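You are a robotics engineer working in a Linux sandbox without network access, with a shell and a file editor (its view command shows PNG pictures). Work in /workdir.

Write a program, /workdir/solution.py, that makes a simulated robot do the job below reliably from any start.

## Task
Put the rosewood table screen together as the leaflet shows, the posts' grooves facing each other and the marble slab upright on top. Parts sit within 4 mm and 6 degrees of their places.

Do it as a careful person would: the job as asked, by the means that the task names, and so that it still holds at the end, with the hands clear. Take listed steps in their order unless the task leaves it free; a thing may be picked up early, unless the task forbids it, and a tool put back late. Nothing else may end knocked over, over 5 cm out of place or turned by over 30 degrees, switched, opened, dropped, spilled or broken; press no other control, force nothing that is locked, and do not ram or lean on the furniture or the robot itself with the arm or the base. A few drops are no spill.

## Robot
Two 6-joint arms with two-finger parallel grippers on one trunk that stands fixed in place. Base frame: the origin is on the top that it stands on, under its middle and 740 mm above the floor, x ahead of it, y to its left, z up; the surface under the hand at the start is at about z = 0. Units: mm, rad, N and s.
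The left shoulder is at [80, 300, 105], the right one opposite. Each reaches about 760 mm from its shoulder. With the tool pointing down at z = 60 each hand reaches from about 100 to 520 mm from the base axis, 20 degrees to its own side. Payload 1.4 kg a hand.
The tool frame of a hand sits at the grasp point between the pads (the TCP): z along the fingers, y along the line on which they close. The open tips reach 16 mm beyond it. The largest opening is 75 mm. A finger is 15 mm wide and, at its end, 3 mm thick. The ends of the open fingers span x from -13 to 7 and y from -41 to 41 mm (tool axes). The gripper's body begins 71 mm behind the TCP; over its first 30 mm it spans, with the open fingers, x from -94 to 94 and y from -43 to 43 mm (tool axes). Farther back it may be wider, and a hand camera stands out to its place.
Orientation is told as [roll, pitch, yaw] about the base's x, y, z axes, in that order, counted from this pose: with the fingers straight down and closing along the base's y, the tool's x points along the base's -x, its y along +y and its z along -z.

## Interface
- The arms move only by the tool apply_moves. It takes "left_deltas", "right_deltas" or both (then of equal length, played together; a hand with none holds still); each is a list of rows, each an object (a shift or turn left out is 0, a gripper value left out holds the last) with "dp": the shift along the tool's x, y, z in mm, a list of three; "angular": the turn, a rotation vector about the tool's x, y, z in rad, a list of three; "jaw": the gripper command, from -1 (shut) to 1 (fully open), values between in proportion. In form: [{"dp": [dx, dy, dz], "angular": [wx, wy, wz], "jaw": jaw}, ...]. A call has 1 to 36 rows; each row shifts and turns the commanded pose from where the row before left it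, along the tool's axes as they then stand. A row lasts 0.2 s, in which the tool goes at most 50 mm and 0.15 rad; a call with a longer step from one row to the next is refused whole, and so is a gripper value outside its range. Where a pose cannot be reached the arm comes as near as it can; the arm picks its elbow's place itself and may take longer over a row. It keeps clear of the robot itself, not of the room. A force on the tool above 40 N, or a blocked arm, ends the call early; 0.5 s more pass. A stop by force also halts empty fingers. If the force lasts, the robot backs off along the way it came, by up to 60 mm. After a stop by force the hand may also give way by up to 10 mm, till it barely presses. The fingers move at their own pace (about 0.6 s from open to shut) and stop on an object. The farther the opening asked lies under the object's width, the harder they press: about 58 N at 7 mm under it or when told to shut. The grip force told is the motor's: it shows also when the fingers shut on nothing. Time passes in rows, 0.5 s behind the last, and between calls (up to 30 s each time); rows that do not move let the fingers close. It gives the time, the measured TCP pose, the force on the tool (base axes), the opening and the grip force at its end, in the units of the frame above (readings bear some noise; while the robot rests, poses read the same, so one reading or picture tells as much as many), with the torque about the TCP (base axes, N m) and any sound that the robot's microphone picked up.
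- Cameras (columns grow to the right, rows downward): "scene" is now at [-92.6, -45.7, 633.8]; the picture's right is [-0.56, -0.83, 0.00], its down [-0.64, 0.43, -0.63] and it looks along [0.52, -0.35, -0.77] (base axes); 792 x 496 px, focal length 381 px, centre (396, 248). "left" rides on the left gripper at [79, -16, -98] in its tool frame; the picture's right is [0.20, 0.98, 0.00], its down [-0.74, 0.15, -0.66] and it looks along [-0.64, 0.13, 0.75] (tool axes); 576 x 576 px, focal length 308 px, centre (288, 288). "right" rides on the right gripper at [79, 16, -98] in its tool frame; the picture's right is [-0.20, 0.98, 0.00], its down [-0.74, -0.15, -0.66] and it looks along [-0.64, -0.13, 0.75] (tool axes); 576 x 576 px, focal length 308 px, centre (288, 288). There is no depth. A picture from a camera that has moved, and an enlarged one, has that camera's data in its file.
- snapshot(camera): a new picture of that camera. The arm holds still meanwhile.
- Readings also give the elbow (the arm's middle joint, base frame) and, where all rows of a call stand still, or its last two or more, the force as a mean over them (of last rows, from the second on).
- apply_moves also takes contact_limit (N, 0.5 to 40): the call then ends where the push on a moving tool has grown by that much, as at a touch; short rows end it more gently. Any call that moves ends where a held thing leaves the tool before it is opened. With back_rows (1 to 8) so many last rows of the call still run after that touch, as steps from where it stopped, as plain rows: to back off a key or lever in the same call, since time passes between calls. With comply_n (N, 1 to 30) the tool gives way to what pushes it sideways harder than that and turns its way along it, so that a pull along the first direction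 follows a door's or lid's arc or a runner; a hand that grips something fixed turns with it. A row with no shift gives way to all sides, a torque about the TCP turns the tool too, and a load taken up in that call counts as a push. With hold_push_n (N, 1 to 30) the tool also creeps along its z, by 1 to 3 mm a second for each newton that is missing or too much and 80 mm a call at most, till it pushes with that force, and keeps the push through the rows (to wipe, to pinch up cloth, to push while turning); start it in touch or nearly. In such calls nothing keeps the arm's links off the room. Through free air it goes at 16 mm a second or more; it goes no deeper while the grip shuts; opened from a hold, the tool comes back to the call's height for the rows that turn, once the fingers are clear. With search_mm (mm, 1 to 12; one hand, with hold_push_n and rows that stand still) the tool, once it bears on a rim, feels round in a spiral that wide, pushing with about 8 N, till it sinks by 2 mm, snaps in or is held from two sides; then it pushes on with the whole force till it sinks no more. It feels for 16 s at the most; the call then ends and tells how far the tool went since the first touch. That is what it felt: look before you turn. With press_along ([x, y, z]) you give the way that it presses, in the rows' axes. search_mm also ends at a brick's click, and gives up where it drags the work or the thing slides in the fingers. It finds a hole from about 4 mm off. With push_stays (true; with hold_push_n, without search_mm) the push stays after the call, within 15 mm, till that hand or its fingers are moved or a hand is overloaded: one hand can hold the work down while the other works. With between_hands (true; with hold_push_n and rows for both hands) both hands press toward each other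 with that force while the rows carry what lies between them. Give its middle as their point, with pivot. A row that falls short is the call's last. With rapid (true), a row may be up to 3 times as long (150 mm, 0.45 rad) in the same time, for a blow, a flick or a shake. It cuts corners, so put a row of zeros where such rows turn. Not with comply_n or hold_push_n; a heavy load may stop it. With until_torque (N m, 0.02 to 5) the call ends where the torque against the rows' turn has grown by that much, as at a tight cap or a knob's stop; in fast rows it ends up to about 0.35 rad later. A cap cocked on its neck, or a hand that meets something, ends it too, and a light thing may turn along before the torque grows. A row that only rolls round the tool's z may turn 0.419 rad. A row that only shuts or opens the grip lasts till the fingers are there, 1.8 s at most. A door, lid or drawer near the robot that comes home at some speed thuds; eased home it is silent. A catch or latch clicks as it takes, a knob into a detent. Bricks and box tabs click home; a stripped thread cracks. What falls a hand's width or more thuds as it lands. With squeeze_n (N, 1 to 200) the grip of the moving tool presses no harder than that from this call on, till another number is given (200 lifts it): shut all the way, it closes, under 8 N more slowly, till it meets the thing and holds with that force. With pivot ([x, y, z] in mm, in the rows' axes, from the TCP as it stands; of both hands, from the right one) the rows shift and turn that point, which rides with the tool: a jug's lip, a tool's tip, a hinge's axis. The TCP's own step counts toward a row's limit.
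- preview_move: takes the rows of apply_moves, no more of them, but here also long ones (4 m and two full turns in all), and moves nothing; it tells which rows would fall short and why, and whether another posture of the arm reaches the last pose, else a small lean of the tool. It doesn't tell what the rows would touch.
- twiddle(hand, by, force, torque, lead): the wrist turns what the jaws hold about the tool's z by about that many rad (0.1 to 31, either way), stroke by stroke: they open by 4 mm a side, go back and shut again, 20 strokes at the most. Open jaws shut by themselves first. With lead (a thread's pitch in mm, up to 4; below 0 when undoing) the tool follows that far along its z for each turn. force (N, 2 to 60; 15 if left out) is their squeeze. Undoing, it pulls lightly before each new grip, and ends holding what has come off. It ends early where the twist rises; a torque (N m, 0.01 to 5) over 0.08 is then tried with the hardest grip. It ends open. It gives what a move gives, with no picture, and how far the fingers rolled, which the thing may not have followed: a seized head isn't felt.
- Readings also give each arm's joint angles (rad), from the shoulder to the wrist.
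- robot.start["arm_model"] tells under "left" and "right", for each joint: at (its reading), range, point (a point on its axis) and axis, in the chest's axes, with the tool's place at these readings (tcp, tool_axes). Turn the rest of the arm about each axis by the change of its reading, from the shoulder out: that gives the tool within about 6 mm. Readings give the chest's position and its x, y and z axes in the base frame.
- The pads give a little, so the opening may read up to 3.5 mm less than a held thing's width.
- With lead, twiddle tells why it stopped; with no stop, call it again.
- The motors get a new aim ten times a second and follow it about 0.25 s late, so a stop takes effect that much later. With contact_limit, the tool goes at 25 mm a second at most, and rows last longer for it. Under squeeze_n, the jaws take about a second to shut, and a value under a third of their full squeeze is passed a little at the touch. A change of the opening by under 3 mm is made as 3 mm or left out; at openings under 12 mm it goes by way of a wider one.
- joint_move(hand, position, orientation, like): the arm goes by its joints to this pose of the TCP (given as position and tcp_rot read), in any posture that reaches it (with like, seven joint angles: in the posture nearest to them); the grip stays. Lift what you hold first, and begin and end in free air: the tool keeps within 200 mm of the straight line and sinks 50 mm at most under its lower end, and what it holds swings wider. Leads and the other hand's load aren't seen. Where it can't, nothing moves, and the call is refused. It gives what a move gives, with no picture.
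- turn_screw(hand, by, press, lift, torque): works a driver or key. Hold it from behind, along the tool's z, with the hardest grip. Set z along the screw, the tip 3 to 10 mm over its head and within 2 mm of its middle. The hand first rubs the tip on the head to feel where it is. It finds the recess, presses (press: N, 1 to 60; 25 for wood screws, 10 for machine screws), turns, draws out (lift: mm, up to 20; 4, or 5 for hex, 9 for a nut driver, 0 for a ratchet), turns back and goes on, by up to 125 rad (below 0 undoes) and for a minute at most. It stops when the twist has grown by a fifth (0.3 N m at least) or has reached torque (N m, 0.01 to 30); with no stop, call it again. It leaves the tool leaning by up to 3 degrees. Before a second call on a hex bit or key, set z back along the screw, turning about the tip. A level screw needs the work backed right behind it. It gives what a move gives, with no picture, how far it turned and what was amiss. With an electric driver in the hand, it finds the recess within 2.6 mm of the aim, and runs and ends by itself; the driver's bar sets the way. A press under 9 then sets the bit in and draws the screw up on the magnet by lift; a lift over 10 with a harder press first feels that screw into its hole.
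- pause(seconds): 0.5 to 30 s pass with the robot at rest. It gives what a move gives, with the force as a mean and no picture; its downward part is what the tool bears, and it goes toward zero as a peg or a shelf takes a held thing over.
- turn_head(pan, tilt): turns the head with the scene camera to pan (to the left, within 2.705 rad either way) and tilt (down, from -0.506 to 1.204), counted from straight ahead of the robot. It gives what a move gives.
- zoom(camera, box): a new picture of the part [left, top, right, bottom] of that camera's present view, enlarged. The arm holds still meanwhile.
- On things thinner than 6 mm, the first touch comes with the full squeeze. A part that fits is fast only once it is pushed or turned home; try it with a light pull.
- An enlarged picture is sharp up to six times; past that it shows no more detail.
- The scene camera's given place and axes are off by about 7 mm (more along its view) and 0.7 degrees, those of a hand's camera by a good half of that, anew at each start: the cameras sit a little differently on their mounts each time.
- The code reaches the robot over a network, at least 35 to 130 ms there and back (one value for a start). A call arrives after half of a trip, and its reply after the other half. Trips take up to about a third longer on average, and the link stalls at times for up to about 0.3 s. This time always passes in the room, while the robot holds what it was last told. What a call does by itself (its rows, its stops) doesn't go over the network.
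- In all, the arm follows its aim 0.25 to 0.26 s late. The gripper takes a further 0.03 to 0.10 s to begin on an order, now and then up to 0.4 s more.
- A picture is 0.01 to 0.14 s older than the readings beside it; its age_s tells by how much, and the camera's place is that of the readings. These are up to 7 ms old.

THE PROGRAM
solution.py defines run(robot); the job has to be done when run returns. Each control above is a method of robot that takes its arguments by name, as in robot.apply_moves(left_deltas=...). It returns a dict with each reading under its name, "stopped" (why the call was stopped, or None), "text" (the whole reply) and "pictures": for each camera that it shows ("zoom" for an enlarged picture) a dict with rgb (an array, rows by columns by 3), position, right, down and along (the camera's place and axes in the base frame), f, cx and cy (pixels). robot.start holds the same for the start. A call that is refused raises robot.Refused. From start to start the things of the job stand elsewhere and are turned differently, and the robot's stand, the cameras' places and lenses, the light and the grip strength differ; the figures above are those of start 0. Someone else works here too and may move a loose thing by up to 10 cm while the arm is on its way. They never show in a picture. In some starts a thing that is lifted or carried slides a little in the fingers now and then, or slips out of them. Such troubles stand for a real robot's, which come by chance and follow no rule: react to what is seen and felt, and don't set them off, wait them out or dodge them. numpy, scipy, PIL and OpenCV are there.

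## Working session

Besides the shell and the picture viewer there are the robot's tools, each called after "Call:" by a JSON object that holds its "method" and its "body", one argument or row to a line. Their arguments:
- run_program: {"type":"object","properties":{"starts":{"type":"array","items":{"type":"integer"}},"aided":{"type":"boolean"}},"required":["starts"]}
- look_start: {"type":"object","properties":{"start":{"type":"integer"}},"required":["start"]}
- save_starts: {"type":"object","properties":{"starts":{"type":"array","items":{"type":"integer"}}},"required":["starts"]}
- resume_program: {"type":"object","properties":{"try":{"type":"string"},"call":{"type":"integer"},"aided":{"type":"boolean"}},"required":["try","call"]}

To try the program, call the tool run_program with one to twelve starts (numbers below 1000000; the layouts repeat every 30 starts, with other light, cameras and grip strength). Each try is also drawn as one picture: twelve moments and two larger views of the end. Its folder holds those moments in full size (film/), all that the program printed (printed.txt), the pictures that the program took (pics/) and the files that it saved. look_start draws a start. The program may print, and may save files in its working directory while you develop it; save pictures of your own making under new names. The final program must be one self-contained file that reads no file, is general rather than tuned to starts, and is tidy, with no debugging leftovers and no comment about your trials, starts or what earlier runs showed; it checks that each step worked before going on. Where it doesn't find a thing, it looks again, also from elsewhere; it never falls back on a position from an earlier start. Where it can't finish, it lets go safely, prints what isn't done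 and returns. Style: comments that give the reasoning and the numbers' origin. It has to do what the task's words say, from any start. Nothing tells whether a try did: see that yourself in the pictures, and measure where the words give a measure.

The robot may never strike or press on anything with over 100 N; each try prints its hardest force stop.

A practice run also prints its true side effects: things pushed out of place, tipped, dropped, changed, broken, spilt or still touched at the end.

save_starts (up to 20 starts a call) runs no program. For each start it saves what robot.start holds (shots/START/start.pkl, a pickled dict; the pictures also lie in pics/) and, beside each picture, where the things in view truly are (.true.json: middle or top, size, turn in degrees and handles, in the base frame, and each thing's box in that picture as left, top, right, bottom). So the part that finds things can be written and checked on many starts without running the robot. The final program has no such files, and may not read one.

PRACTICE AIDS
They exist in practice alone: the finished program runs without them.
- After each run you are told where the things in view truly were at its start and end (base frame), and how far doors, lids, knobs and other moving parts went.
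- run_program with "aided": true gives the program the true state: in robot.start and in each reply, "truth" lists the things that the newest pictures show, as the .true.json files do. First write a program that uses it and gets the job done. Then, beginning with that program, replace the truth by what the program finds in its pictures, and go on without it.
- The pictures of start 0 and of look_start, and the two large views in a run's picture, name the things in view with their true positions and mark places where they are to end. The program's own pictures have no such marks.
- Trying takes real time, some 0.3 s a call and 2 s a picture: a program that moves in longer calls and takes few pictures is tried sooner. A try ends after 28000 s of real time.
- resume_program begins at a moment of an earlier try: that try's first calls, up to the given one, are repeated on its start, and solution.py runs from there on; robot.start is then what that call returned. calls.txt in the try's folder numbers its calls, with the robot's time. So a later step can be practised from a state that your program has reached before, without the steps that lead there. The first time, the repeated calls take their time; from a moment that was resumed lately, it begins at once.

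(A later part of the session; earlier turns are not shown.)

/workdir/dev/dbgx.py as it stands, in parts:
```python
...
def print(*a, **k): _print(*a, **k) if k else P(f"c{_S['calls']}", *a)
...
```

Call:
{"method": "run_program", "body": {
  "starts": [150,151,154,155,156,157],
  "aided": true
}}

```text
start 150: the program ran to its end; ended at 955 s after 609 calls; force stops 0; side effects: none; picture: runs/053_start150/film.png
truly, at the start (base frame, mm): screen stand middle [209.0, -312.0, 14.0], turned 92.0 degrees; grooved post middle [225.0, -521.0, 9.0], turned 76.0 degrees; grooved post middle [335.0, -563.0, 9.0], turned 73.0 degrees; carved bracket middle [184.0, -18.0, 46.0], turned -166.0 degrees; carved bracket middle [193.0, -57.0, 46.0], turned -166.0 degrees; carved bracket middle [203.0, -96.0, 46.0], turned -166.0 degrees; carved bracket middle [212.0, -135.0, 46.0], turned -166.0 degrees; carved panel middle [245.0, -65.0, 25.0], turned -76.0 degrees; cross rail middle [44.0, -519.0, 8.0], turned -98.0 degrees; marble slab middle [289.0, -54.0, 89.0], turned -76.0 degrees; large cap block middle [413.0, 260.0, 18.0], turned -82.0 degrees; small block middle [306.0, 275.0, 11.0], turned -6.0 degrees; column plinth middle [328.0, 400.0, 69.0], turned -90.0 degrees; leaflet middle [551.0, -316.0, 133.0], turned -104.0 degrees; small block middle [378.0, 175.0, 11.0], turned 10.0 degrees; small block middle [306.0, 207.0, 11.0], turned -87.0 degrees
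truly, at the end (base frame, mm): screen stand middle [284.0, -358.0, 14.0], turned 150.0 degrees; grooved post middle [352.0, -398.0, 82.0], turned 150.0 degrees; grooved post middle [217.0, -319.0, 82.0], turned -30.0 degrees; carved bracket middle [366.0, -372.0, 53.0], turned 60.0 degrees; carved bracket middle [232.0, -294.0, 53.0], turned 59.0 degrees; carved bracket middle [202.0, -344.0, 53.0], turned -120.0 degrees; carved bracket middle [337.0, -423.0, 53.0], turned -120.0 degrees; carved panel middle [225.0, -54.0, 25.0], turned -80.0 degrees; cross rail middle [44.0, -519.0, 8.0], turned -98.0 degrees; marble slab middle [290.0, -54.0, 89.0], turned -76.0 degrees; column plinth middle [328.0, 400.0, 69.0], turned -90.0 degrees; small block middle [306.0, 275.0, 11.0], turned -6.0 degrees; small block middle [238.0, 275.0, 11.0], turned -83.0 degrees; large cap block middle [413.0, 260.0, 18.0], turned -82.0 degrees; small block middle [306.0, 207.0, 11.0], turned -87.0 degrees; small block middle [238.0, 207.0, 11.0], turned 5.0 degrees
DROP at [223.9 -81.6 257.3]
c452 Trouble: dropped.
believed [228. -61.  25.] up [ 0. 57.  1.] true [([230.0, -59.0, 25.0], [21.0, 29.0])]
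believed [228. -61.  25.] up [ 0. 57.  1.] true [([230.0, -59.0, 25.0], [21.0, 29.0])]
believed [228. -61.  25.] up [ 0. 57.  1.] true [([230.0, -59.0, 25.0], [21.0, 29.0])]
c506 Trouble: the grip on the panel is 0 mm wide.
believed [231. -57.  25.] up [-0. 57. -1.] true [([233.0, -56.0, 25.0], [21.0, 29.0])]
c525 Trouble: the grip on the panel is 0 mm wide.
believed [227. -57.  25.] up [ 0. 57. -1.] true [([229.0, -56.0, 25.0], [21.0, 29.0])]
c543 Trouble: the grip on the panel is 0 mm wide.
believed [226. -56.  25.] up [ 0. 57. -1.] true [([228.0, -55.0, 25.0], [21.0, 29.0])]
c561 Trouble: the grip on the panel is 0 mm wide.
believed [222. -56.  25.] up [ 0. 57. -1.] true [([224.0, -55.0, 25.0], [21.0, 29.0])]
c580 Trouble: the grip on the panel is 0 mm wide.
believed [223. -55.  25.] up [-0. 57. -1.] true [([225.0, -54.0, 25.0], [21.0, 29.0])]
c602 Trouble: the grip on the panel is 0 mm wide.
EXC SystemError('max troubles')
sdr> sdr> p1r* p2r> p2r* p2r b1r* b2r b3r> b3r b4r> b4r* plr sdr> sdr> plr> plr> plr> plr> plr> plr>
end calls 609 pics 181 real 870s sim 955s

start 151: the program ran to its end; ended at 861 s after 568 calls; force stops 0; side effects: none; picture: runs/053_start151/film.png
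truly, at the start (base frame, mm): screen stand middle [229.0, -199.0, 14.0], turned -82.0 degrees; grooved post middle [340.0, -385.0, 9.0], turned 86.0 degrees; grooved post middle [280.0, -416.0, 9.0], turned 79.0 degrees; carved bracket middle [145.0, 70.0, 46.0], turned -146.0 degrees; carved bracket middle [167.0, 37.0, 46.0], turned -146.0 degrees; carved bracket middle [190.0, 4.0, 46.0], turned -146.0 degrees; carved bracket middle [212.0, -29.0, 46.0], turned -146.0 degrees; carved panel middle [218.0, 48.0, 25.0], turned -56.0 degrees; cross rail middle [120.0, -441.0, 8.0], turned 80.0 degrees; marble slab middle [256.0, 74.0, 89.0], turned -56.0 degrees; small block middle [378.0, 275.0, 11.0], turned 10.0 degrees; large cap block middle [413.0, 360.0, 18.0], turned -82.0 degrees; small block middle [388.0, 210.0, 11.0], turned -76.0 degrees; small block middle [306.0, 307.0, 11.0], turned -87.0 degrees; leaflet middle [548.0, -311.0, 133.0], turned -109.0 degrees; small block middle [306.0, 239.0, 11.0], turned -99.0 degrees
truly, at the end (base frame, mm): screen stand middle [320.0, -141.0, 14.0], turned 0.0 degrees; grooved post middle [242.0, -142.0, 82.0], turned 0.0 degrees; grooved post middle [398.0, -141.0, 82.0], turned -180.0 degrees; carved bracket middle [397.0, -112.0, 53.0], turned 90.0 degrees; carved bracket middle [242.0, -112.0, 53.0], turned 89.0 degrees; carved bracket middle [241.0, -170.0, 53.0], turned -89.0 degrees; carved bracket middle [398.0, -171.0, 53.0], turned -92.0 degrees; carved panel middle [320.0, -142.0, 47.0], turned 0.0 degrees; marble slab middle [256.0, 74.0, 89.0], turned -56.0 degrees; small block middle [306.0, 375.0, 11.0], turned -6.0 degrees; small block middle [306.0, 307.0, 11.0], turned -87.0 degrees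; small block middle [238.0, 307.0, 11.0], turned 5.0 degrees; large cap block middle [413.0, 360.0, 18.0], turned -82.0 degrees; small block middle [306.0, 239.0, 11.0], turned -99.0 degrees; small block middle [238.0, 239.0, 11.0], turned -102.0 degrees; small block middle [378.0, 275.0, 11.0], turned 10.0 degrees
DROP at [202.  -38.8 255.4]
c438 Trouble: dropped.
believed [121.  -1.  17.] up [ 9. 56.  5.] true [([122.0, -1.0, 18.0], [0.0, 36.0])]
believed [ 100. -101.   71.] up [-57.  -0.   0.] true [([101.0, -100.0, 73.0], [0.0, 147.0])]
believed [ 131. -129.   19.] up [-0.  0. 57.] true [([132.0, -127.0, 19.0], [0.0, 38.0])]
EXC SystemError('seated')
sdr> sdr> p2r p1r p1r b1r* b2r b3r> b3r b4l> b4l> b4r plr pll> plr> plr
end calls 568 pics 165 real 809s sim 861s

start 154: the program ran to its end; ended at 898 s after 593 calls; force stops 0; side effects: none; picture: runs/053_start154/film.png
truly, at the start (base frame, mm): screen stand middle [254.0, -291.0, 14.0], turned 137.0 degrees; grooved post middle [141.0, -495.0, 9.0], turned 68.0 degrees; grooved post middle [324.0, -572.0, 9.0], turned 81.0 degrees; carved bracket middle [272.0, -1.0, 46.0], turned -166.0 degrees; carved bracket middle [282.0, -40.0, 46.0], turned -166.0 degrees; carved bracket middle [291.0, -79.0, 46.0], turned -166.0 degrees; carved bracket middle [301.0, -118.0, 46.0], turned -166.0 degrees; carved panel middle [333.0, -48.0, 25.0], turned -76.0 degrees; cross rail middle [407.0, -563.0, 8.0], turned -81.0 degrees; marble slab middle [378.0, -37.0, 89.0], turned -76.0 degrees; large cap block middle [413.0, 260.0, 18.0], turned -82.0 degrees; small block middle [306.0, 275.0, 11.0], turned -6.0 degrees; leaflet middle [542.0, -257.0, 133.0], turned -88.0 degrees; column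 plinth middle [328.0, 400.0, 69.0], turned -90.0 degrees; small block middle [378.0, 175.0, 11.0], turned 10.0 degrees; small block middle [306.0, 207.0, 11.0], turned -87.0 degrees
truly, at the end (base frame, mm): screen stand middle [334.0, -275.0, 14.0], turned 150.0 degrees; grooved post middle [267.0, -236.0, 82.0], turned -30.0 degrees; grooved post middle [402.0, -313.0, 82.0], turned 150.0 degrees; carved bracket middle [416.0, -289.0, 53.0], turned 60.0 degrees; carved bracket middle [281.0, -211.0, 53.0], turned 60.0 degrees; carved bracket middle [252.0, -261.0, 53.0], turned -120.0 degrees; carved bracket middle [387.0, -339.0, 53.0], turned -120.0 degrees; carved panel middle [334.0, -275.0, 47.0], turned -30.0 degrees; cross rail middle [407.0, -563.0, 8.0], turned -81.0 degrees; marble slab middle [379.0, -36.0, 89.0], turned -76.0 degrees; column plinth middle [328.0, 400.0, 69.0], turned -90.0 degrees; small block middle [306.0, 275.0, 11.0], turned -6.0 degrees; small block middle [238.0, 275.0, 11.0], turned -83.0 degrees; large cap block middle [413.0, 260.0, 18.0], turned -82.0 degrees; small block middle [306.0, 207.0, 11.0], turned -87.0 degrees; small block middle [238.0, 207.0, 11.0], turned 5.0 degrees
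DROP at [ 293.7 -151.   242.1]
c468 Trouble: dropped.
believed [ 259. -117.   19.] up [ 9. 55. 14.] true [([259.0, -116.0, 19.0], [-1.0, 40.0])]
believed [132. -39.  73.] up [-57.  -0.  -0.] true [([130.0, -39.0, 73.0], [0.0, 147.0])]
believed [160. -39.  19.] up [ 0. -0. 57.] true [([159.0, -39.0, 19.0], [0.0, 38.0])]
EXC SystemError('seated')
sdr> sdr> p1r> p1r p2r> p2r p2r b1r b2r b3l b3l** b4r> b4r plr pll> plr> plr
end calls 593 pics 181 real 873s sim 898s

start 155: the program ran to its end; ended at 774 s after 513 calls; force stops 0; side effects: none; picture: runs/053_start155/film.png
truly, at the start (base frame, mm): screen stand middle [304.0, -107.0, 14.0], turned 171.0 degrees; grooved post middle [335.0, -412.0, 9.0], turned 91.0 degrees; grooved post middle [200.0, -392.0, 9.0], turned 59.0 degrees; carved bracket middle [324.0, 147.0, 46.0], turned -173.0 degrees; carved bracket middle [329.0, 107.0, 46.0], turned -173.0 degrees; carved bracket middle [334.0, 67.0, 46.0], turned -173.0 degrees; carved bracket middle [338.0, 28.0, 46.0], turned -173.0 degrees; carved panel middle [379.0, 93.0, 25.0], turned -83.0 degrees; cross rail middle [346.0, -259.0, 8.0], turned -137.0 degrees; marble slab middle [425.0, 98.0, 89.0], turned -83.0 degrees; small block middle [378.0, 325.0, 11.0], turned 10.0 degrees; small block middle [388.0, 260.0, 11.0], turned -76.0 degrees; small block middle [306.0, 289.0, 11.0], turned -99.0 degrees; large cap block middle [413.0, 410.0, 18.0], turned -82.0 degrees; small block middle [306.0, 357.0, 11.0], turned -87.0 degrees; small block middle [306.0, 425.0, 11.0], turned -6.0 degrees
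truly, at the end (base frame, mm): screen stand middle [301.0, -98.0, 14.0], turned 168.0 degrees; grooved post middle [224.0, -81.0, 82.0], turned -12.0 degrees; grooved post middle [377.0, -114.0, 82.0], turned 168.0 degrees; carved bracket middle [383.0, -86.0, 53.0], turned 79.0 degrees; carved bracket middle [231.0, -53.0, 53.0], turned 79.0 degrees; carved bracket middle [371.0, -143.0, 53.0], turned -102.0 degrees; carved bracket middle [219.0, -110.0, 53.0], turned -102.0 degrees; carved panel middle [300.0, -98.0, 47.0], turned 168.0 degrees; cross rail middle [346.0, -259.0, 8.0], turned -137.0 degrees; marble slab middle [425.0, 98.0, 89.0], turned -84.0 degrees; small block middle [306.0, 357.0, 11.0], turned -87.0 degrees; small block middle [238.0, 357.0, 11.0], turned 5.0 degrees; small block middle [306.0, 425.0, 11.0], turned -6.0 degrees; small block middle [238.0, 425.0, 11.0], turned -83.0 degrees; small block middle [306.0, 289.0, 11.0], turned -99.0 degrees; small block middle [238.0, 289.0, 11.0], turned -102.0 degrees
DROP at [322.1  10.8 224.6]
c381 Trouble: dropped.
believed [309.  79.  17.] up [14. 54. 12.] true [([303.0, 80.0, 23.0], [-1.0, 47.0])]
believed [189. 109.  73.] up [-57.  -0.   0.] true [([186.0, 111.0, 73.0], [0.0, 147.0])]
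believed [192.  82.  19.] up [ 0. -0. 57.] true [([192.0, 84.0, 19.0], [0.0, 38.0])]
EXC SystemError('seated')
p2r p2r p2r p1r> p1r p1r b1r b2r b3l b3l* b4l* plr pll> pll> plr
end calls 513 pics 150 real 750s sim 774s

start 156: the program ran to its end; ended at 879 s after 581 calls; force stops 0; side effects: none; picture: runs/053_start156/film.png
truly, at the start (base frame, mm): screen stand middle [257.0, -329.0, 14.0], turned -94.0 degrees; grooved post middle [117.0, -469.0, 9.0], turned 63.0 degrees; grooved post middle [192.0, -515.0, 9.0], turned 86.0 degrees; carved bracket middle [327.0, -24.0, 46.0], turned 172.0 degrees; carved bracket middle [321.0, -64.0, 46.0], turned 172.0 degrees; carved bracket middle [315.0, -103.0, 46.0], turned 172.0 degrees; carved bracket middle [309.0, -143.0, 46.0], turned 172.0 degrees; carved panel middle [365.0, -90.0, 25.0], turned -98.0 degrees; cross rail middle [539.0, -577.0, 8.0], turned 39.0 degrees; marble slab middle [411.0, -97.0, 89.0], turned -98.0 degrees; large cap block middle [413.0, 260.0, 18.0], turned -82.0 degrees; small block middle [306.0, 275.0, 11.0], turned -6.0 degrees; column plinth middle [328.0, 400.0, 69.0], turned -90.0 degrees; small block middle [378.0, 175.0, 11.0], turned 10.0 degrees; small block middle [306.0, 207.0, 11.0], turned -87.0 degrees; leaflet middle [571.0, -257.0, 133.0], turned -90.0 degrees
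truly, at the end (base frame, mm): screen stand middle [294.0, -284.0, 14.0], turned -29.0 degrees; grooved post middle [226.0, -246.0, 82.0], turned -31.0 degrees; grooved post middle [363.0, -321.0, 82.0], turned 151.0 degrees; carved bracket middle [240.0, -221.0, 53.0], turned 61.0 degrees; carved bracket middle [377.0, -296.0, 53.0], turned 61.0 degrees; carved bracket middle [212.0, -271.0, 53.0], turned -119.0 degrees; carved bracket middle [349.0, -346.0, 53.0], turned -119.0 degrees; carved panel middle [295.0, -284.0, 47.0], turned 151.0 degrees; cross rail middle [539.0, -577.0, 8.0], turned 39.0 degrees; marble slab middle [412.0, -97.0, 89.0], turned -98.0 degrees; column plinth middle [328.0, 400.0, 69.0], turned -90.0 degrees; small block middle [306.0, 275.0, 11.0], turned -6.0 degrees; small block middle [238.0, 275.0, 11.0], turned -83.0 degrees; large cap block middle [413.0, 260.0, 18.0], turned -82.0 degrees; small block middle [306.0, 207.0, 11.0], turned -87.0 degrees; small block middle [238.0, 207.0, 11.0], turned 5.0 degrees
DROP at [ 296.5 -126.2  265.3]
c452 Trouble: dropped.
believed [229. -90.   4.] up [-0. 57.  0.] true [([225.0, -91.0, 4.0], [0.0, 8.0])]
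believed [ 250. -458.   73.] up [-57.  -0.   0.] true [([244.0, -458.0, 73.0], [0.0, 147.0])]
believed [ 251. -491.   19.] up [-0.  0. 57.] true [([243.0, -492.0, 19.0], [0.0, 38.0])]
EXC SystemError('seated')
sdr> sdr> p1r p1r p2r> p2r p2r b1r b2r b4l b4l b3r> b3r plr plr> plr> plr
end calls 581 pics 166 real 818s sim 879s

start 157: the program ran to its end; ended at 944 s after 634 calls; force stops 0; side effects: none; picture: runs/053_start157/film.png
truly, at the start (base frame, mm): screen stand middle [276.0, -239.0, 14.0], turned 75.0 degrees; grooved post middle [172.0, -434.0, 9.0], turned 95.0 degrees; grooved post middle [274.0, -437.0, 9.0], turned 78.0 degrees; carved bracket middle [146.0, 56.0, 46.0], turned -163.0 degrees; carved bracket middle [157.0, 17.0, 46.0], turned -163.0 degrees; carved bracket middle [169.0, -21.0, 46.0], turned -163.0 degrees; carved bracket middle [180.0, -59.0, 46.0], turned -163.0 degrees; carved panel middle [209.0, 12.0, 25.0], turned -73.0 degrees; cross rail middle [376.0, -465.0, 8.0], turned 63.0 degrees; marble slab middle [253.0, 25.0, 89.0], turned -73.0 degrees; small block middle [378.0, 275.0, 11.0], turned 10.0 degrees; large cap block middle [413.0, 360.0, 18.0], turned -82.0 degrees; small block middle [388.0, 210.0, 11.0], turned -76.0 degrees; small block middle [306.0, 307.0, 11.0], turned -87.0 degrees; small block middle [306.0, 239.0, 11.0], turned -99.0 degrees; small block middle [306.0, 375.0, 11.0], turned -6.0 degrees
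truly, at the end (base frame, mm): screen stand middle [317.0, -226.0, 14.0], turned -13.0 degrees; grooved post middle [241.0, -208.0, 82.0], turned -13.0 degrees; grooved post middle [393.0, -244.0, 82.0], turned 166.0 degrees; carved bracket middle [248.0, -180.0, 53.0], turned 78.0 degrees; carved bracket middle [43.0, -82.0, 18.0], turned 11.0 degrees; carved bracket middle [235.0, -237.0, 53.0], turned -103.0 degrees; carved bracket middle [386.0, -272.0, 53.0], turned -103.0 degrees; carved panel middle [209.0, 12.0, 25.0], turned -73.0 degrees; cross rail middle [376.0, -465.0, 8.0], turned 63.0 degrees; marble slab middle [253.0, 25.0, 89.0], turned -73.0 degrees; small block middle [306.0, 375.0, 11.0], turned -6.0 degrees; small block middle [238.0, 375.0, 11.0], turned -83.0 degrees; small block middle [306.0, 307.0, 11.0], turned -87.0 degrees; small block middle [238.0, 307.0, 11.0], turned 5.0 degrees; column plinth middle [328.0, 500.0, 69.0], turned -90.0 degrees; large cap block middle [413.0, 360.0, 18.0], turned -82.0 degrees
c90 Trouble: not found: rail.
c455 Trouble: the bracket3 is not where it was.
c540 Trouble: the bracket3 is not where it was.
c563 Trouble: the grip on the bracket3 is 0 mm wide.
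c585 Trouble: the bracket3 is not where it was.
c611 Trouble: the grip on the bracket3 is 0 mm wide.
c630 Trouble: the bracket3 is not where it was.
EXC SystemError('max troubles')
sdr> sdr> p2r* p1r> p1r p1r* b1r b2r> b2r b3l> b3l> b4l> b4r b3r> b3r> b3r> b3l> b3l>
end calls 634 pics 221 real 864s sim 944s
```

```bash
cd /workdir/dev; ./lg 53_start157 405 640 "  at |credit|stand True|holder True|rail True|post. True" | cut -c1-150 | grep -v "^\[[0-9]*\] fit.*None" | head -150
```

```text
[420] truth [{'name': 'carved panel', 'centre': [209.0, 12.0, 25.0], 'size': [147.0, 8.0, 38.0], 'yaw': -73.0, 'tilt': 0, 'foot_top_z': [6.0, 44.0]}]
[420] ## c420 632s plan(1s) bracket3:l -> ([100.0, -70.0], -165) tilt 10 drop 0
[421] jaw 20 -> 19.8
[426] fit 187 c426 l bracket3 True-MOVED 0.42/0.47/0.65 sh0.82 f 308 [0.1 0.5 -0.9 0.2 -0.7 -0.9]
[427] line to [161.7 21.1 90. ] miss [1.1 1.3 -0.1] F [0. -0.6 0. ] w 19.8
[428] fit 189 c428 l bracket3 True 0.50/0.66/0.66 sh1.00 f 308 [1.2 -0.1 6.6 -0.5 1.3 1.3]
[429] line to [163. 21.6 84.1] miss [0.5 -0.2 1.4] F [-1.3 2.1 -0.8] w 19.8
[429] settled [0.5 -0.2 1.4] rot [-0.2 -0.2 -0.5] F [-1.3 2.1 -0.8]
[430] line to [163. 21.6 72.1] miss [-1. -0. -0.2] F [-0.7 -0.6 0. ] w 19.8
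[431] jaw 0.0 -> 7.2
[432] line to [164.2 21.9 94.2] miss [-0.5 -0.2 -0.1] F [-0.2 0.1 -1.4] w 7.2
[433] line to [164.2 21.9 110.2] miss [-0.8 -1.1 0.6] F [0.5 0.3 -2.5] w 7.2
[434] fit 190 c434 l bracket3 True 0.80/0.79/0.81 sh0.80 f 1090 [1.1 1.3 -2.5 0.4 -0.2 0.9]
[440] fit 191 c440 l bracket3 True 0.81/0.81/0.81 sh0.82 f 1176 [0.2 -0.1 0.4 -0.1 0.1 0.1]
[441] line to [94.8 -70.9 93.6] miss [1.2 0.4 1.2] F [-1.4 2.6 -0.3] w 7.2
[442] fit 192 c442 l bracket3 True 0.80/0.81/0.82 sh0.80 f 1192 [0.1 -0.1 0.3 -0.1 0.1 0. ]
[443] line to [93.2 -71.4 72.6] miss [0.1 0.9 1.7] F [0.3 0.4 1. ] w 7.2
[443] settled [0.2 0.7 1.7] rot [0.1 -0.1 0.1] F [0.3 0.4 1. ]
[447] fit 193 c447 l bracket3 True 0.75/0.77/0.78 sh0.81 f 1200 [0.1 -0. 0.3 -0.1 0.1 -0. ]
[448] line to [93.2 -71.4 72.5] miss [-0.5 -0.1 0.3] F [-0.2 0.7 1.5] w 7.2
[448] settled [-0.6 -0. 0.3] rot [-0.2 0.1 0.2] F [-0.2 0.7 1.5]
[449] line to [93.2 -71.4 62. ] miss [0.3 -0.1 -3.7] F [0.2 0. 4. ] w 7.2
[450] line to [92.9 -71.3 65.7] miss [0.3 -0.8 -0.7] F [-0.1 0.6 -1.6] w 7.2
[451] jaw 20 -> 20.2
[452] line to [92.9 -71.3 85.7] miss [0.4 -1.6 -0.2] F [-0.5 0.3 -2.1] w 20.2
[453] line to [92.9 -71.3 121.7] miss [0.9 -1.1 -0.5] F [-0.3 0.8 -1.3] w 20.2
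[454] fit 194 c454 l bracket3 False 0.16/0.26 sh1.00 f 1444 [-1.4 -0.1 -0.1 0. 0.1 -0.8]
[455] ## c455 Trouble: the bracket3 is not where it was.
[458] ## take stock
[466] fit 199 c466 s bracket3 id 0.37 sh1.00 f 1980 [1.4 -18. 10.4 -8.3 1.5 4.4]
[466] truth [{'name': 'carved panel', 'centre': [209.0, 12.0, 25.0], 'size': [147.0, 8.0, 38.0], 'yaw': -73.0, 'tilt': 0, 'foot_top_z': [6.0, 44.0]}]
[466] ## c466 685s plan(1s) bracket4:l -> ([100.0, -40.0], -150) tilt 10 drop 0
[467] jaw 20 -> 20.2
[471] fit 201 c471 l bracket4 True 0.54/0.51/0.55 sh0.94 f 462 [-0.6 -0.1 0.1 -0. -0.9 0.2]
[472] line to [163.4 62.2 106.7] miss [0.3 -0.2 0.2] F [0.1 0.4 0.5] w 20.2
[473] fit 203 c473 l bracket4 True 0.53/0.60/0.60 sh0.92 f 480 [0.1 0. -0. -0. 0.1 -0.2]
[474] line to [158.5 60.7 98.4] miss [0.1 0. 0.4] F [-0.2 -0.2 0.6] w 20.2
[474] settled [0.1 0. 0.4] rot [0.3 0.3 0. ] F [-0.2 -0.2 0.6]
[475] line to [152.1 58.8 88.5] miss [0.9 -0. -0.2] F [1.5 0.9 1. ] w 20.2
[476] jaw 0.0 -> 6.8
[477] line to [150.1 58.6 113.6] miss [0.4 0.5 -0.1] F [-0.1 0.3 -1.1] w 6.8
[478] line to [150.1 58.6 137.6] miss [0.3 -1.5 1.1] F [0.8 0.1 -1.3] w 6.8
[479] fit 204 c479 l bracket4 True 0.80/0.80/0.80 sh0.68 f 1356 [-0.5 1. 0.1 0.5 0.8 -0. ]
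[484] fit 205 c484 l bracket4 True 0.76/0.78/0.75 sh0.68 f 1444 [-0. -0.1 0.2 -0.1 0.1 0. ]
[485] line to [94.2 -43.1 109.8] miss [1. 0.9 3.1] F [2.2 -2.3 0.9] w 6.8
[486] fit 206 c486 l bracket4 True 0.77/0.76/0.77 sh0.68 f 1432 [0. -0.1 0.2 -0.1 0.1 -0. ]
[487] line to [92.1 -44.3 88.8] miss [-0.7 0.6 0.8] F [-0.1 0.2 1.5] w 6.8
[487] settled [-0.5 1. 0.8] rot [-0.2 -0.3 0.1] F [-0.1 0.2 1.5]
[489] fit 207 c489 l bracket4 True 0.71/0.71/0.67 sh0.68 f 1432 [0. -0. 0.2 -0. 0.1 -0.1]
[490] line to [92.1 -44.3 88.7] miss [-0.7 -0.8 0.9] F [-0.1 0.1 0.5] w 6.8
[490] settled [-1.1 -1.3 0.8] rot [0.1 0.4 0.3] F [-0.1 0.1 0.5]
[491] line to [92.1 -44.3 78.2] miss [0.4 -0.5 -2. ] F [0.1 -0.1 4.3] w 6.8
[492] line to [91.7 -43.7 80.2] miss [0.4 0.7 -0.7] F [1.9 1.6 0.9] w 6.8
[493] jaw 20 -> 19.8
[494] line to [91.7 -43.7 100.2] miss [1.4 -0.5 0.7] F [0.2 -1.9 -1.3] w 19.8
[495] line to [91.7 -43.7 120.2] miss [1.3 0.4 0. ] F [0.5 -3. -0.4] w 19.8
[496] fit 208 c496 l bracket4 True 0.63/0.64 sh1.00 f 1444 [-1.5 0.5 0.5 -0.1 -0.3 -1.3]
[496] truth [{'name': 'carved panel', 'centre': [209.0, 12.0, 25.0], 'size': [147.0, 8.0, 38.0], 'yaw': -73.0, 'tilt': 0, 'foot_top_z': [6.0, 44.0]}]
[496] ## c496 717s plan(1s) bracket4:r -> bracket3 tilt 0 drop 0
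[500] jaw 20 -> 20.2
[504] fit 209 c504 r bracket4 True 0.53/0.49 sh1.00 f 1260 [-0. -1.3 0.2 -0.1 -0.1 0.2]
[505] line to [105.4 -36.9 69.3] miss [0. 1.1 -0.2] F [1.2 2.2 0.6] w 20.2
[506] fit 210 c506 r bracket4 True 0.69/0.72 sh1.00 f 1083 [-0.5 -0.2 0.7 -0.2 -0. -0.5]
[507] line to [100.9 -39.6 61. ] miss [1.5 -2.4 -1. ] F [1.1 1.8 0.7] w 20.2
[508] line to [100.9 -39.6 61. ] miss [-0.6 1.2 0.6] F [1.2 2.6 0.5] w 20.2
[509] line to [100.9 -39.6 61. ] miss [1.8 -0.1 0.4] F [1.7 4.2 0.8] w 20.2
[510] line to [100.9 -39.6 61. ] miss [0.2 1.1 0.8] F [1.6 2.1 0. ] w 20.2
[510] settled [0.2 1.1 0.8] rot [-0.1 0.1 -0.2] F [1.6 2.1 0. ]
[511] line to [95. -42.8 51.1] miss [-1.8 0.7 0.5] F [0.2 2. 0.4] w 20.2
[512] jaw 0.0 -> 7.2
[513] line to [95.9 -43.5 76.4] miss [-0.3 1.4 1.1] F [-0.5 -0.1 -2. ] w 7.2
[514] line to [93.4 -52.1 89.7] miss [-1.5 1.3 1.5] F [-1.2 -1.3 -1.8] w 7.2
[515] fit 211 c515 r bracket4 True 0.74/0.76/0.79 sh0.89 f 920 [0.6 0.1 -0.3 0.2 0.2 -0.5]
[519] fit 212 c519 r bracket4 True 0.75/0.83/0.83 sh0.25 f 427 [0.1 0. -0.1 -0. 0.1 -0. ]
[520] line to [248.2 -180.9 93. ] miss [0.1 0.3 0.3] F [1.3 1.7 1.1] w 7.2
[522] line to [247.1 -185. 87. ] miss [-1.7 -0.8 0.8] F [-0.5 -0.4 0. ] w 7.2
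[523] line to [247.1 -185. 87. ] miss [0.7 0.4 0.7] F [-0.6 1. -0.2] w 7.2
[523] settled [0.5 0.3 0.7] rot [-0.2 0.2 0.3] F [-0.6 1. -0.2]
[524] fit 215 c524 s bracket4 True 0.83/0.83/0.83 sh0.14 f 1239 [-0.1 0.1 0.1 0. 0. -0.2]
[526] line to [246.6 -184.2 86.2] miss [1.1 -0.1 -1.5] F [-0.1 -0.5 -0.1] w 7.2
[527] line to [246.6 -184.2 86.2] miss [-0.4 0. -0.5] F [-0.5 1. 1.7] w 7.2
[527] settled [-0.5 0.1 -0.5] rot [-0.1 -0. 0.1] F [-0.5 1. 1.7]
[528] line to [246.6 -184.2 72.7] miss [-0. -1.1 0.2] F [0.2 -0.1 0.7] w 7.2
[529] line to [246.6 -184.2 61.7] miss [0.2 -1.1 -2.5] F [1.6 0.6 4.9] w 7.2
[530] line to [246.4 -183.1 64.2] miss [0.3 0.1 -0.4] F [1.5 -0.1 -1.1] w 7.2
[531] jaw 20 -> 20.2
[532] line to [248.9 -172.3 80.8] miss [0.7 -0. 1.8] F [-0.7 -1.7 -0.4] w 20.2
[533] line to [253.5 -152.9 110.8] miss [0.3 -0.2 1. ] F [-1.4 -1.4 -0.4] w 20.2
[534] truth [{'name': 'carved panel', 'centre': [209.0, 12.0, 25.0], 'size': [147.0, 8.0, 38.0], 'yaw': -73.0, 'tilt': 0, 'foot_top_z': [6.0, 44.0]}]
[534] ## c534 764s plan(1s) bracket3:r -> ([400.0, -70.0], 105) tilt 34 drop 0
[535] jaw 20 -> 20.2
[539] fit 220 c539 r bracket3 False 0.14/0.37/0.41 sh0.91 f 445 [-0.6 -1.6 0.3 0.2 0.3 0.9]
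[540] ## c540 Trouble: the bracket3 is not where it was.
[543] ## take stock
[553] fit 224 c553 s bracket3 id 0.35 sh1.00 f 1980 [1.6 -17.4 10.6 -8. 1.6 4.9]
[553] truth [{'name': 'carved panel', 'centre': [209.0, 12.0, 25.0], 'size': [147.0, 8.0, 38.0], 'yaw': -73.0, 'tilt': 0, 'foot_top_z': [6.0, 44.0]}]
[553] ## c553 781s plan(1s) bracket3:r -> ([400.0, -70.0], 105) tilt 22 drop 0
[554] jaw 20 -> 20.2
[558] fit 226 c558 r bracket3 True 0.38/0.39/0.45 sh1.00 f 392 [-1.4 -2.4 6.4 0.1 -1.4 -0.9]
[559] line to [186.3 -65.6 123.4] miss [-0.4 0.1 -0.1] F [2.2 2.3 2.2] w 20.2
[560] fit 228 c560 r bracket3 True 0.32/0.39/0.44 sh1.00 f 389 [0.4 -0.3 -0.3 0.4 -0.2 -0.5]
[561] line to [186.8 -66.3 113.5] miss [-0.7 -0.3 0.4] F [0.6 2.4 0.3] w 20.2
[561] settled [-0.7 -0.3 0.4] rot [0. 0. 0.3] F [0.6 2.4 0.3]
[562] line to [186.8 -66.3 101.5] miss [-0.4 -0.6 0.1] F [-1.4 -0.7 1.2] w 20.2
[563] jaw 0.0 -> 0.0
[563] ## c563 Trouble: the grip on the bracket3 is 0 mm wide.
[564] jaw 12.0 -> 11.9
[566] line to [187.5 -68.5 144.8] miss [1.7 0.3 1.9] F [-0.6 -1.6 -2.3] w 11.9
[568] ## take stock
[571] fit 230 c571 s bracket3 False 0.05/0.39/0.35 sh1.00 f 1183 [-0.2 0.1 0.2 0.2 -0.1 0.3]
[578] fit 233 c578 s bracket3 id 0.43 sh1.00 f 1971 [2.7 -18.7 11.4 -9.3 6. 1.9]
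[578] truth [{'name': 'carved panel', 'centre': [209.0, 12.0, 25.0], 'size': [147.0, 8.0, 38.0], 'yaw': -73.0, 'tilt': 0, 'foot_top_z': [6.0, 44.0]}]
[578] ## c578 804s plan(1s) bracket3:r -> ([280.0, -370.0], 45) tilt 55 drop 0
[579] jaw 20 -> 20.2
[582] fit 235 c582 r bracket3 True 0.33/0.38/0.39 sh0.90 f 431 [-0. -0.7 0.3 -0.4 -0.1 -0.8]
[583] line to [182.3 -70.2 92. ] miss [-0.4 -1.3 -0.4] F [0. 0.4 2. ] w 20.2
[584] fit 237 c584 r bracket3 False 0.16/0.28/0.27 sh0.94 f 425 [0.4 0. -0.2 -0.1 -0.3 -0.1]
[585] ## c585 Trouble: the bracket3 is not where it was.
[588] ## take stock
[598] fit 241 c598 s bracket3 id 0.42 sh1.00 f 1971 [2.4 -18.2 11.4 -9. 6.8 2.3]
[598] truth [{'name': 'carved panel', 'centre': [209.0, 12.0, 25.0], 'size': [147.0, 8.0, 38.0], 'yaw': -73.0, 'tilt': 0, 'foot_top_z': [6.0, 44.0]}]
[598] ## c598 825s plan(1s) bracket3:l -> ([340.0, -100.0], -120) tilt 34 drop 0
[599] jaw 20 -> 19.8
[603] fit 243 c603 l bracket3 True-MOVED 0.12/0.43/0.46 sh0.92 f 379 [2. -4.1 -6.5 9.5 0.4 -0.8]
[604] line to [191.1 -77.9 91. ] miss [-0.1 0.7 -2.2] F [1. -2. 1.2] w 19.8
[605] fit 245 c605 l bracket3 False 0.10/0.34/0.23 sh0.90 f 379 [0. -0.1 -0.2 -0.1 0.4 -0.3]
[606] fit 246 c606 s bracket3 True-MOVED 0.04/0.42/0.45 sh0.45 f 1980 [-0.2 1.3 -1.6 -11.9 -0.3 -3.5]
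[607] line to [186.9 -68.5 79.3] miss [0.9 -0.3 2.9] F [0.8 -0.8 1.7] w 19.8
[608] line to [186.9 -68.5 79.3] miss [-0. 0.2 -2.7] F [0.6 -0.2 1.9] w 19.8
[609] line to [186.9 -68.5 79.3] miss [-0. 0.8 -0.7] F [-0.5 0.9 1.5] w 19.8
[609] settled [-0. 0.8 -0.7] rot [-0.4 0.2 -0.2] F [-0.5 0.9 1.5]
[610] line to [186.9 -68.5 67.3] miss [-1.4 0.1 0.8] F [-0.3 -0.5 0.5] w 19.8
[611] jaw 0.0 -> 0.0
[611] ## c611 Trouble: the grip on the bracket3 is 0 mm wide.
[612] jaw 12.0 -> 11.9
[614] line to [199.1 -64.6 130.7] miss [-0.4 -1.6 -0.6] F [-0.4 -0.8 -1.3] w 11.9
[617] ## take stock
[620] fit 248 c620 s bracket3 True 0.30/0.41/0.42 sh0.99 f 1180 [-0. -0.3 -2.8 -3.3 6. -1. ]
[622] truth [{'name': 'carved panel', 'centre': [209.0, 12.0, 25.0], 'size': [147.0, 8.0, 38.0], 'yaw': -73.0, 'tilt': 0, 'foot_top_z': [6.0, 44.0]}]
[622] ## c622 852s plan(1s) bracket3:l -> ([100.0, -130.0], -150) tilt 48 drop 0
[623] jaw 20 -> 20.2
[627] fit 252 c627 l bracket3 True-MOVED 0.17/0.47/0.49 sh0.94 f 378 [-2.8 -3.2 6.7 10.2 -1.3 -0.5]
[628] line to [189.6 -75.7 101.8] miss [-0.3 0.9 -4.9] F [0.8 1.1 -0.8] w 20.2
[629] fit 254 c629 l bracket3 False 0.09/0.39/0.42 sh0.94 f 388 [-0.3 -0.1 0.5 0. -0.2 0. ]
[630] ## c630 Trouble: the bracket3 is not where it was.
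[631] line to [200.3 -55.4 107.5] miss [1.2 1.2 1.2] F [-0.4 -4.8 2. ] w 20.2
[634] ## EXC SystemError('max troubles')
[634] Traceback (most recent call last):
[634] ## sdr> sdr> p2r* p1r> p1r p1r* b1r b2r> b2r b3l> b3l> b4l> b4r b3r> b3r> b3r> b3l> b3l>
[634] ## end calls 634 pics 221 real 864s sim 944s
```

```bash
cd /workdir/dev; ./lg 53_start150 490 545 "  at |credit|stand True|rail True|post. True" | cut -c1-170 | head -60
```

```text
[490] jaw 0.0 -> 27.7
[491] line to [319. -448.5 19.9] miss [-1.4 -0.4 -0. ] F [0.8 1.8 1.2] w 27.7
[492] line to [320.3 -448.2 19.9] miss [-0.2 -1.1 0.3] F [-2.4 2.8 0.1] w 27.7
[493] jaw 44 -> 43.7
[494] line to [320.3 -448.2 39.9] miss [0.4 -1.6 0.7] F [-1.2 -0.4 -0.9] w 43.7
[495] line to [320.3 -448.2 99.9] miss [-0.3 -1.3 -0.6] F [-0.3 0.1 -0.8] w 43.7
[496] truth [{'name': 'carved panel', 'centre': [230.0, -59.0, 25.0], 'size': [147.0, 8.0, 38.0], 'yaw': -79.0, 'tilt': 90, 'foot_top_z': [21.0, 29.0]}]
[496] ## believed [228. -61. 25.] up [0. 57. 1.] true [([230.0, -59.0, 25.0], [21.0, 29.0])]
[496] ## c496 756s plan(1s) panel:r -> ([444.0, -144.0], 135) tilt 55 drop 0
[497] jaw 48.4 -> 48.7
[501] fit 183 c501 r panel True 0.61/0.61/0.64 sh1.00 f 846 [0.5 0.1 0.7 -0.3 0. 0.1]
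[502] line to [241.8 -126.2 67.6] miss [-0.5 -1.5 -0.1] F [0.8 -0.3 0.6] w 48.7
[503] fit 184 c503 r panel True 0.64/0.64/0.68 sh0.95 f 557 [0.3 -0.2 -0.4 -0.2 0. -0. ]
[504] line to [241.7 -126. 57.6] miss [0.4 -0.6 0.9] F [-0.6 -1. 0.8] w 48.7
[504] settled [0.4 -0.6 0.9] rot [0. 0. -0.2] F [-0.6 -1. 0.8]
[505] line to [241.7 -126. 45.6] miss [0.6 0.1 -1. ] F [0.7 0.8 0.7] w 48.7
[506] jaw 0.0 -> 0.0
[506] ## c506 Trouble: the grip on the panel is 0 mm wide.
[507] jaw 12.0 -> 12.0
[512] ## take stock
[513] fit 185 c513 s holder True 0.60/0.60 sh0.79 f 1007 [-0. 0.3 -0.3 -0. -0. -0. ]
[516] fit 187 c516 s panel True-MOVED 0.21/0.65/0.64 sh1.00 f 1567 [1.3 -0.1 3.3 0. 3.2 -0. ]
[516] truth [{'name': 'carved panel', 'centre': [233.0, -56.0, 25.0], 'size': [147.0, 8.0, 38.0], 'yaw': -75.0, 'tilt': 90, 'foot_top_z': [21.0, 29.0]}]
[516] ## believed [231. -57. 25.] up [-0. 57. -1.] true [([233.0, -56.0, 25.0], [21.0, 29.0])]
[516] ## c516 777s plan(1s) panel:r -> ([185.0, -509.0], 75) tilt 45 drop 0
[517] jaw 48.4 -> 47.9
[520] fit 188 c520 r panel True 0.64/0.63/0.67 sh0.97 f 766 [0.8 0.1 -0.8 0. 0. 0.1]
[521] line to [248.6 -124.4 67.5] miss [-0.1 0.7 0.2] F [0. -0.3 1.5] w 47.9
[522] fit 189 c522 r panel True 0.64/0.64/0.67 sh1.00 f 552 [0.2 -0.2 -0.2 -0. -0. 0. ]
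[523] line to [248.5 -124.3 57.5] miss [0.1 0.4 -0.1] F [-0.6 -1. 0.3] w 47.9
[523] settled [0.1 0.4 -0.1] rot [-0. 0.2 -0.2] F [-0.6 -1. 0.3]
[524] line to [248.5 -124.3 45.5] miss [0.3 -0.5 1. ] F [0.3 -2.1 0.9] w 47.9
[525] jaw 0.0 -> 0.0
[525] ## c525 Trouble: the grip on the panel is 0 mm wide.
[526] jaw 12.0 -> 12.0
[528] line to [252.6 -122.2 164.5] miss [-0.6 -0.4 0.3] F [0.1 0.1 -1.6] w 12.0
[530] ## take stock
[531] fit 190 c531 s holder True 0.64/0.64 sh0.77 f 1011 [0. 0. -0.1 -0. -0. -0. ]
[534] fit 192 c534 s panel True-MOVED 0.24/0.62/0.68 sh1.00 f 1567 [1.7 -0.2 -3. -0. -1.8 0.1]
[534] truth [{'name': 'carved panel', 'centre': [229.0, -56.0, 25.0], 'size': [147.0, 8.0, 38.0], 'yaw': -77.0, 'tilt': 90, 'foot_top_z': [21.0, 29.0]}]
[534] ## believed [227. -57. 25.] up [0. 57. -1.] true [([229.0, -56.0, 25.0], [21.0, 29.0])]
[534] ## c534 796s plan(0s) panel:r -> ([185.0, -509.0], 75) tilt 55 drop 0
[535] jaw 48.4 -> 47.9
[538] fit 193 c538 r panel True 0.61/0.61/0.65 sh1.00 f 866 [-0.1 0. 0.6 -0.1 0. 0. ]
[539] line to [242.6 -121.9 67.6] miss [0.6 0.7 -0.3] F [-0.9 0.1 0.9] w 47.9
[540] fit 194 c540 r panel True 0.63/0.64/0.61 sh0.94 f 564 [-0.3 -0.3 0.3 -0.1 -0.1 -0.1]
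[541] line to [242.6 -122. 57.6] miss [0.4 -0.2 0.2] F [0.3 -0.6 2.3] w 47.9
[541] settled [0.4 -0.2 0.2] rot [-0.2 -0. -0.3] F [0.3 -0.6 2.3]
[542] line to [242.6 -122. 45.6] miss [0.6 -0.3 -1.6] F [0.8 0.2 1.5] w 47.9
[543] jaw 0.0 -> 0.0
[543] ## c543 Trouble: the grip on the panel is 0 mm wide.
[544] jaw 12.0 -> 12.0
```

```bash
cd /workdir/runs/053_start157; ls pics | awk -F_ '$1>=452 && $1<=470' | grep png | tr '\n' ' '; ls film | head -20; cd ..; grep -h "credit bracket" 0[345]*/log.txt | awk '{print $5, $7, $9, $11}' | sort -n | awk '$4>0' | tr '\n' ';'; echo; echo relays; cat 04[4-9]*/log.txt 053*/log.txt | grep -c "plan.*bracket.:. -> ("; grep -c "bracket. is not where" 04[4-9]*/log.txt 053*/log.txt | grep -v ":0"
```

```text
454_left.png 458_left.png 465_left.png 467_left.png 00_0s.png
01_23s.png
02_89s.png
03_119s.png
04_220s.png
05_351s.png
06_549s.png
07_676s.png
08_743s.png
09_828s.png
10_883s.png
11_944s.png
0.35 1.00 76 206;0.37 1.00 76 207;0.37 1.00 76 208;0.42 1.00 80 212;0.43 1.00 80 213;0.61 0.96 138 239;0.61 0.97 104 229;
relays
60
053_start157/log.txt:4
```

```bash
cd /workdir/runs/053_start157; ls pics/*.png | sed 's/pics.//' | awk -F_ '$1>=440 && $1<=490' | tr '\n' ' '; python3 - <<'E'
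from PIL import Image
import glob
a=Image.open('film/07_676s.png');b=Image.open('film/08_743s.png');c=Image.open('film/11_944s.png')
print(a.size)
im=Image.new('RGB',(a.size[0]*2,a.size[1]));im.paste(a,(0,0));im.paste(b,(a.size[0],0));im.save('/tmp/a.png')
E
```

```text
441_left.png 444_left.png 447_left.png 450_left.png 454_left.png 458_left.png 465_left.png 467_left.png 473_zoom.png 480_zoom.png 482_zoom.png 485_scene.png 486_zoom.png 487_zoom.png (640, 400)
```

View /tmp/a.png

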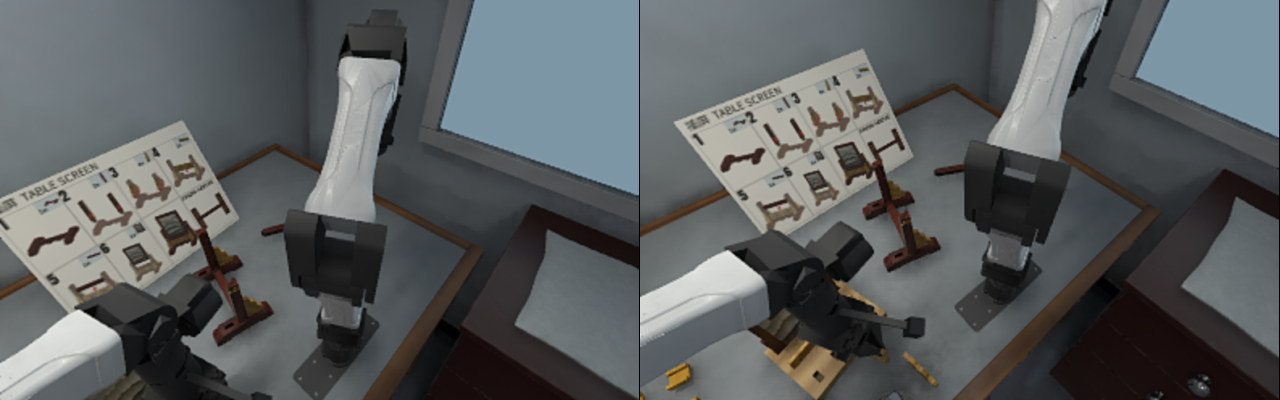

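```bash
cd /workdir; grep -n "^def search" -A48 src/e_vision.py; grep -n "def on_table" -A14 src/d_belief.py; grep -n "def hand_over" -A22 src/d_belief.py
```

```text
355:def search(view, eye, covered, kind, rest):
356-    """Places on the table where the colours fit the thing lying as `rest`: (score, pose), best first.
357-
358-    Pixels that are `covered` by something known count neither for nor against it.
359-    """
360-    unknown = 0.3
361-    looks = np.where(covered, unknown, view.colour(SHAPES[kind].colour))
362-    inside, low, high = probes(kind, rest)
363-    # Cell and angle are such that a probe moves by less than its distance from the outline.
364-    cell = {'leaflet': 10, 'holder': 6}.get(kind, 4)
365-    yaws = np.arange(0, 2 * np.pi, 1.4 * cell / SHAPES[kind].radius)
366-    spots = np.mgrid[-50:680:cell, -690:690:cell, 0:1].reshape(3, -1).T.astype(float)
367-    anchor = inside[np.linalg.norm(inside[:, :2], axis=1).argmin()] * [1, 1, 0]
368-    spots = spots[lookup(view, eye, looks, spots + [0, 0, inside[:, 2].min() + 4], 0) > 0.45]
369-    spots, turns = spots.repeat(len(yaws), 0), np.tile(np.arange(len(yaws)), len(spots))
370-    turned = [apply(turn(Z, yaws), points - anchor) for points in (inside, low, high)]
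371-    for count, keep in ((4, 30000), (12, 3000), (36, 300)):
372-        on, near, above = (lookup(view, eye, looks, spots[:, None] + points[turns, :count], unknown)
373-                           for points in turned)
374-        score = on.mean(1) - np.minimum(near, above).mean(1)
375-        best = np.argsort(-score)[:keep]
376-        spots, turns, score = spots[best], turns[best], score[best]
377-    found = []
378-    for spot, k, value in zip(spots, turns, score):
379-        pose = shift(*spot) @ turn(Z, yaws[k]) @ shift(*-anchor) @ rest
380-        centre = pose[:3] @ [*SHAPES[kind].centre, 1]
381-        if all(np.linalg.norm(centre - other) > 0.35 * SHAPES[kind].radius for _, _, other in found):
382-            found.append((value, pose, centre))
383-    return [(value, pose) for value, pose, _ in found]
384-
28:def on_table(name, pose, millimetres, degrees):
29-    """Covariance, in its own frame, of a thing that can only shift and turn on the table."""
30-    into = adjoint(make_pose(pose[:3, :3].T, shape_of(name).centre))
31-    return into @ spread([millimetres, millimetres, 0.1], np.array([0.05, 0.05, degrees])) @ into.T
32-
33-
34-class Belief:
35-    """An error-state Kalman filter over a tree of frames.
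36-
37-    Cameras and things are nodes with a pose relative to a parent: the base (None), a hand, the
38-    head, the holder or the stand.  A hand's pose follows from its arm's base, the joint readings
39-    and the error terms above.  One fit of a thing in a picture corrects everything on the way between the two.
40-    """
41-
42-    def __init__(self):
67:    def hand_over(self, name, side, grasp):
68-        """Tie a thing to the hand that has gripped it: the pads centre it and square it up."""
69-        pose, rates = self.relative(side, name)
70-        free, slot = np.diag([1, 0, 1, 0, 1, 0]), self.slots[name]
71-        self.parent[name], self.local[name] = side, twist(free @ untwist(pose @ grasp)) @ inverse(grasp)
72-        rates = adjoint(grasp) @ free @ adjoint(pose) @ rates
73-        self.cov[slot] = rates @ self.cov
74-        self.cov[:, slot] = self.cov @ rates.T
75-        self.loosen(name, adjoint(grasp) @ spread(0.4, np.array([1.0, 0.6, 1.0])) @ adjoint(grasp).T)
76-
77-    def relabel(self, name, symmetry):
78-        """Count a thing's pose in another frame, in which it looks the same."""
79-        slot, into = self.slots[name], adjoint(inverse(symmetry))
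80-        self.local[name] = self.local[name] @ symmetry
81-        self.cov[slot] = into @ self.cov[slot]
82-        self.cov[:, slot] = self.cov[:, slot] @ into.T
83-
84-    def drop(self, name):
85-        for member in self.family(name):
86-            del self.parent[member], self.local[member]
87-
88-    def loosen(self, name, cov):
89-        self.cov[self.slots[name], self.slots[name]] += cov
```

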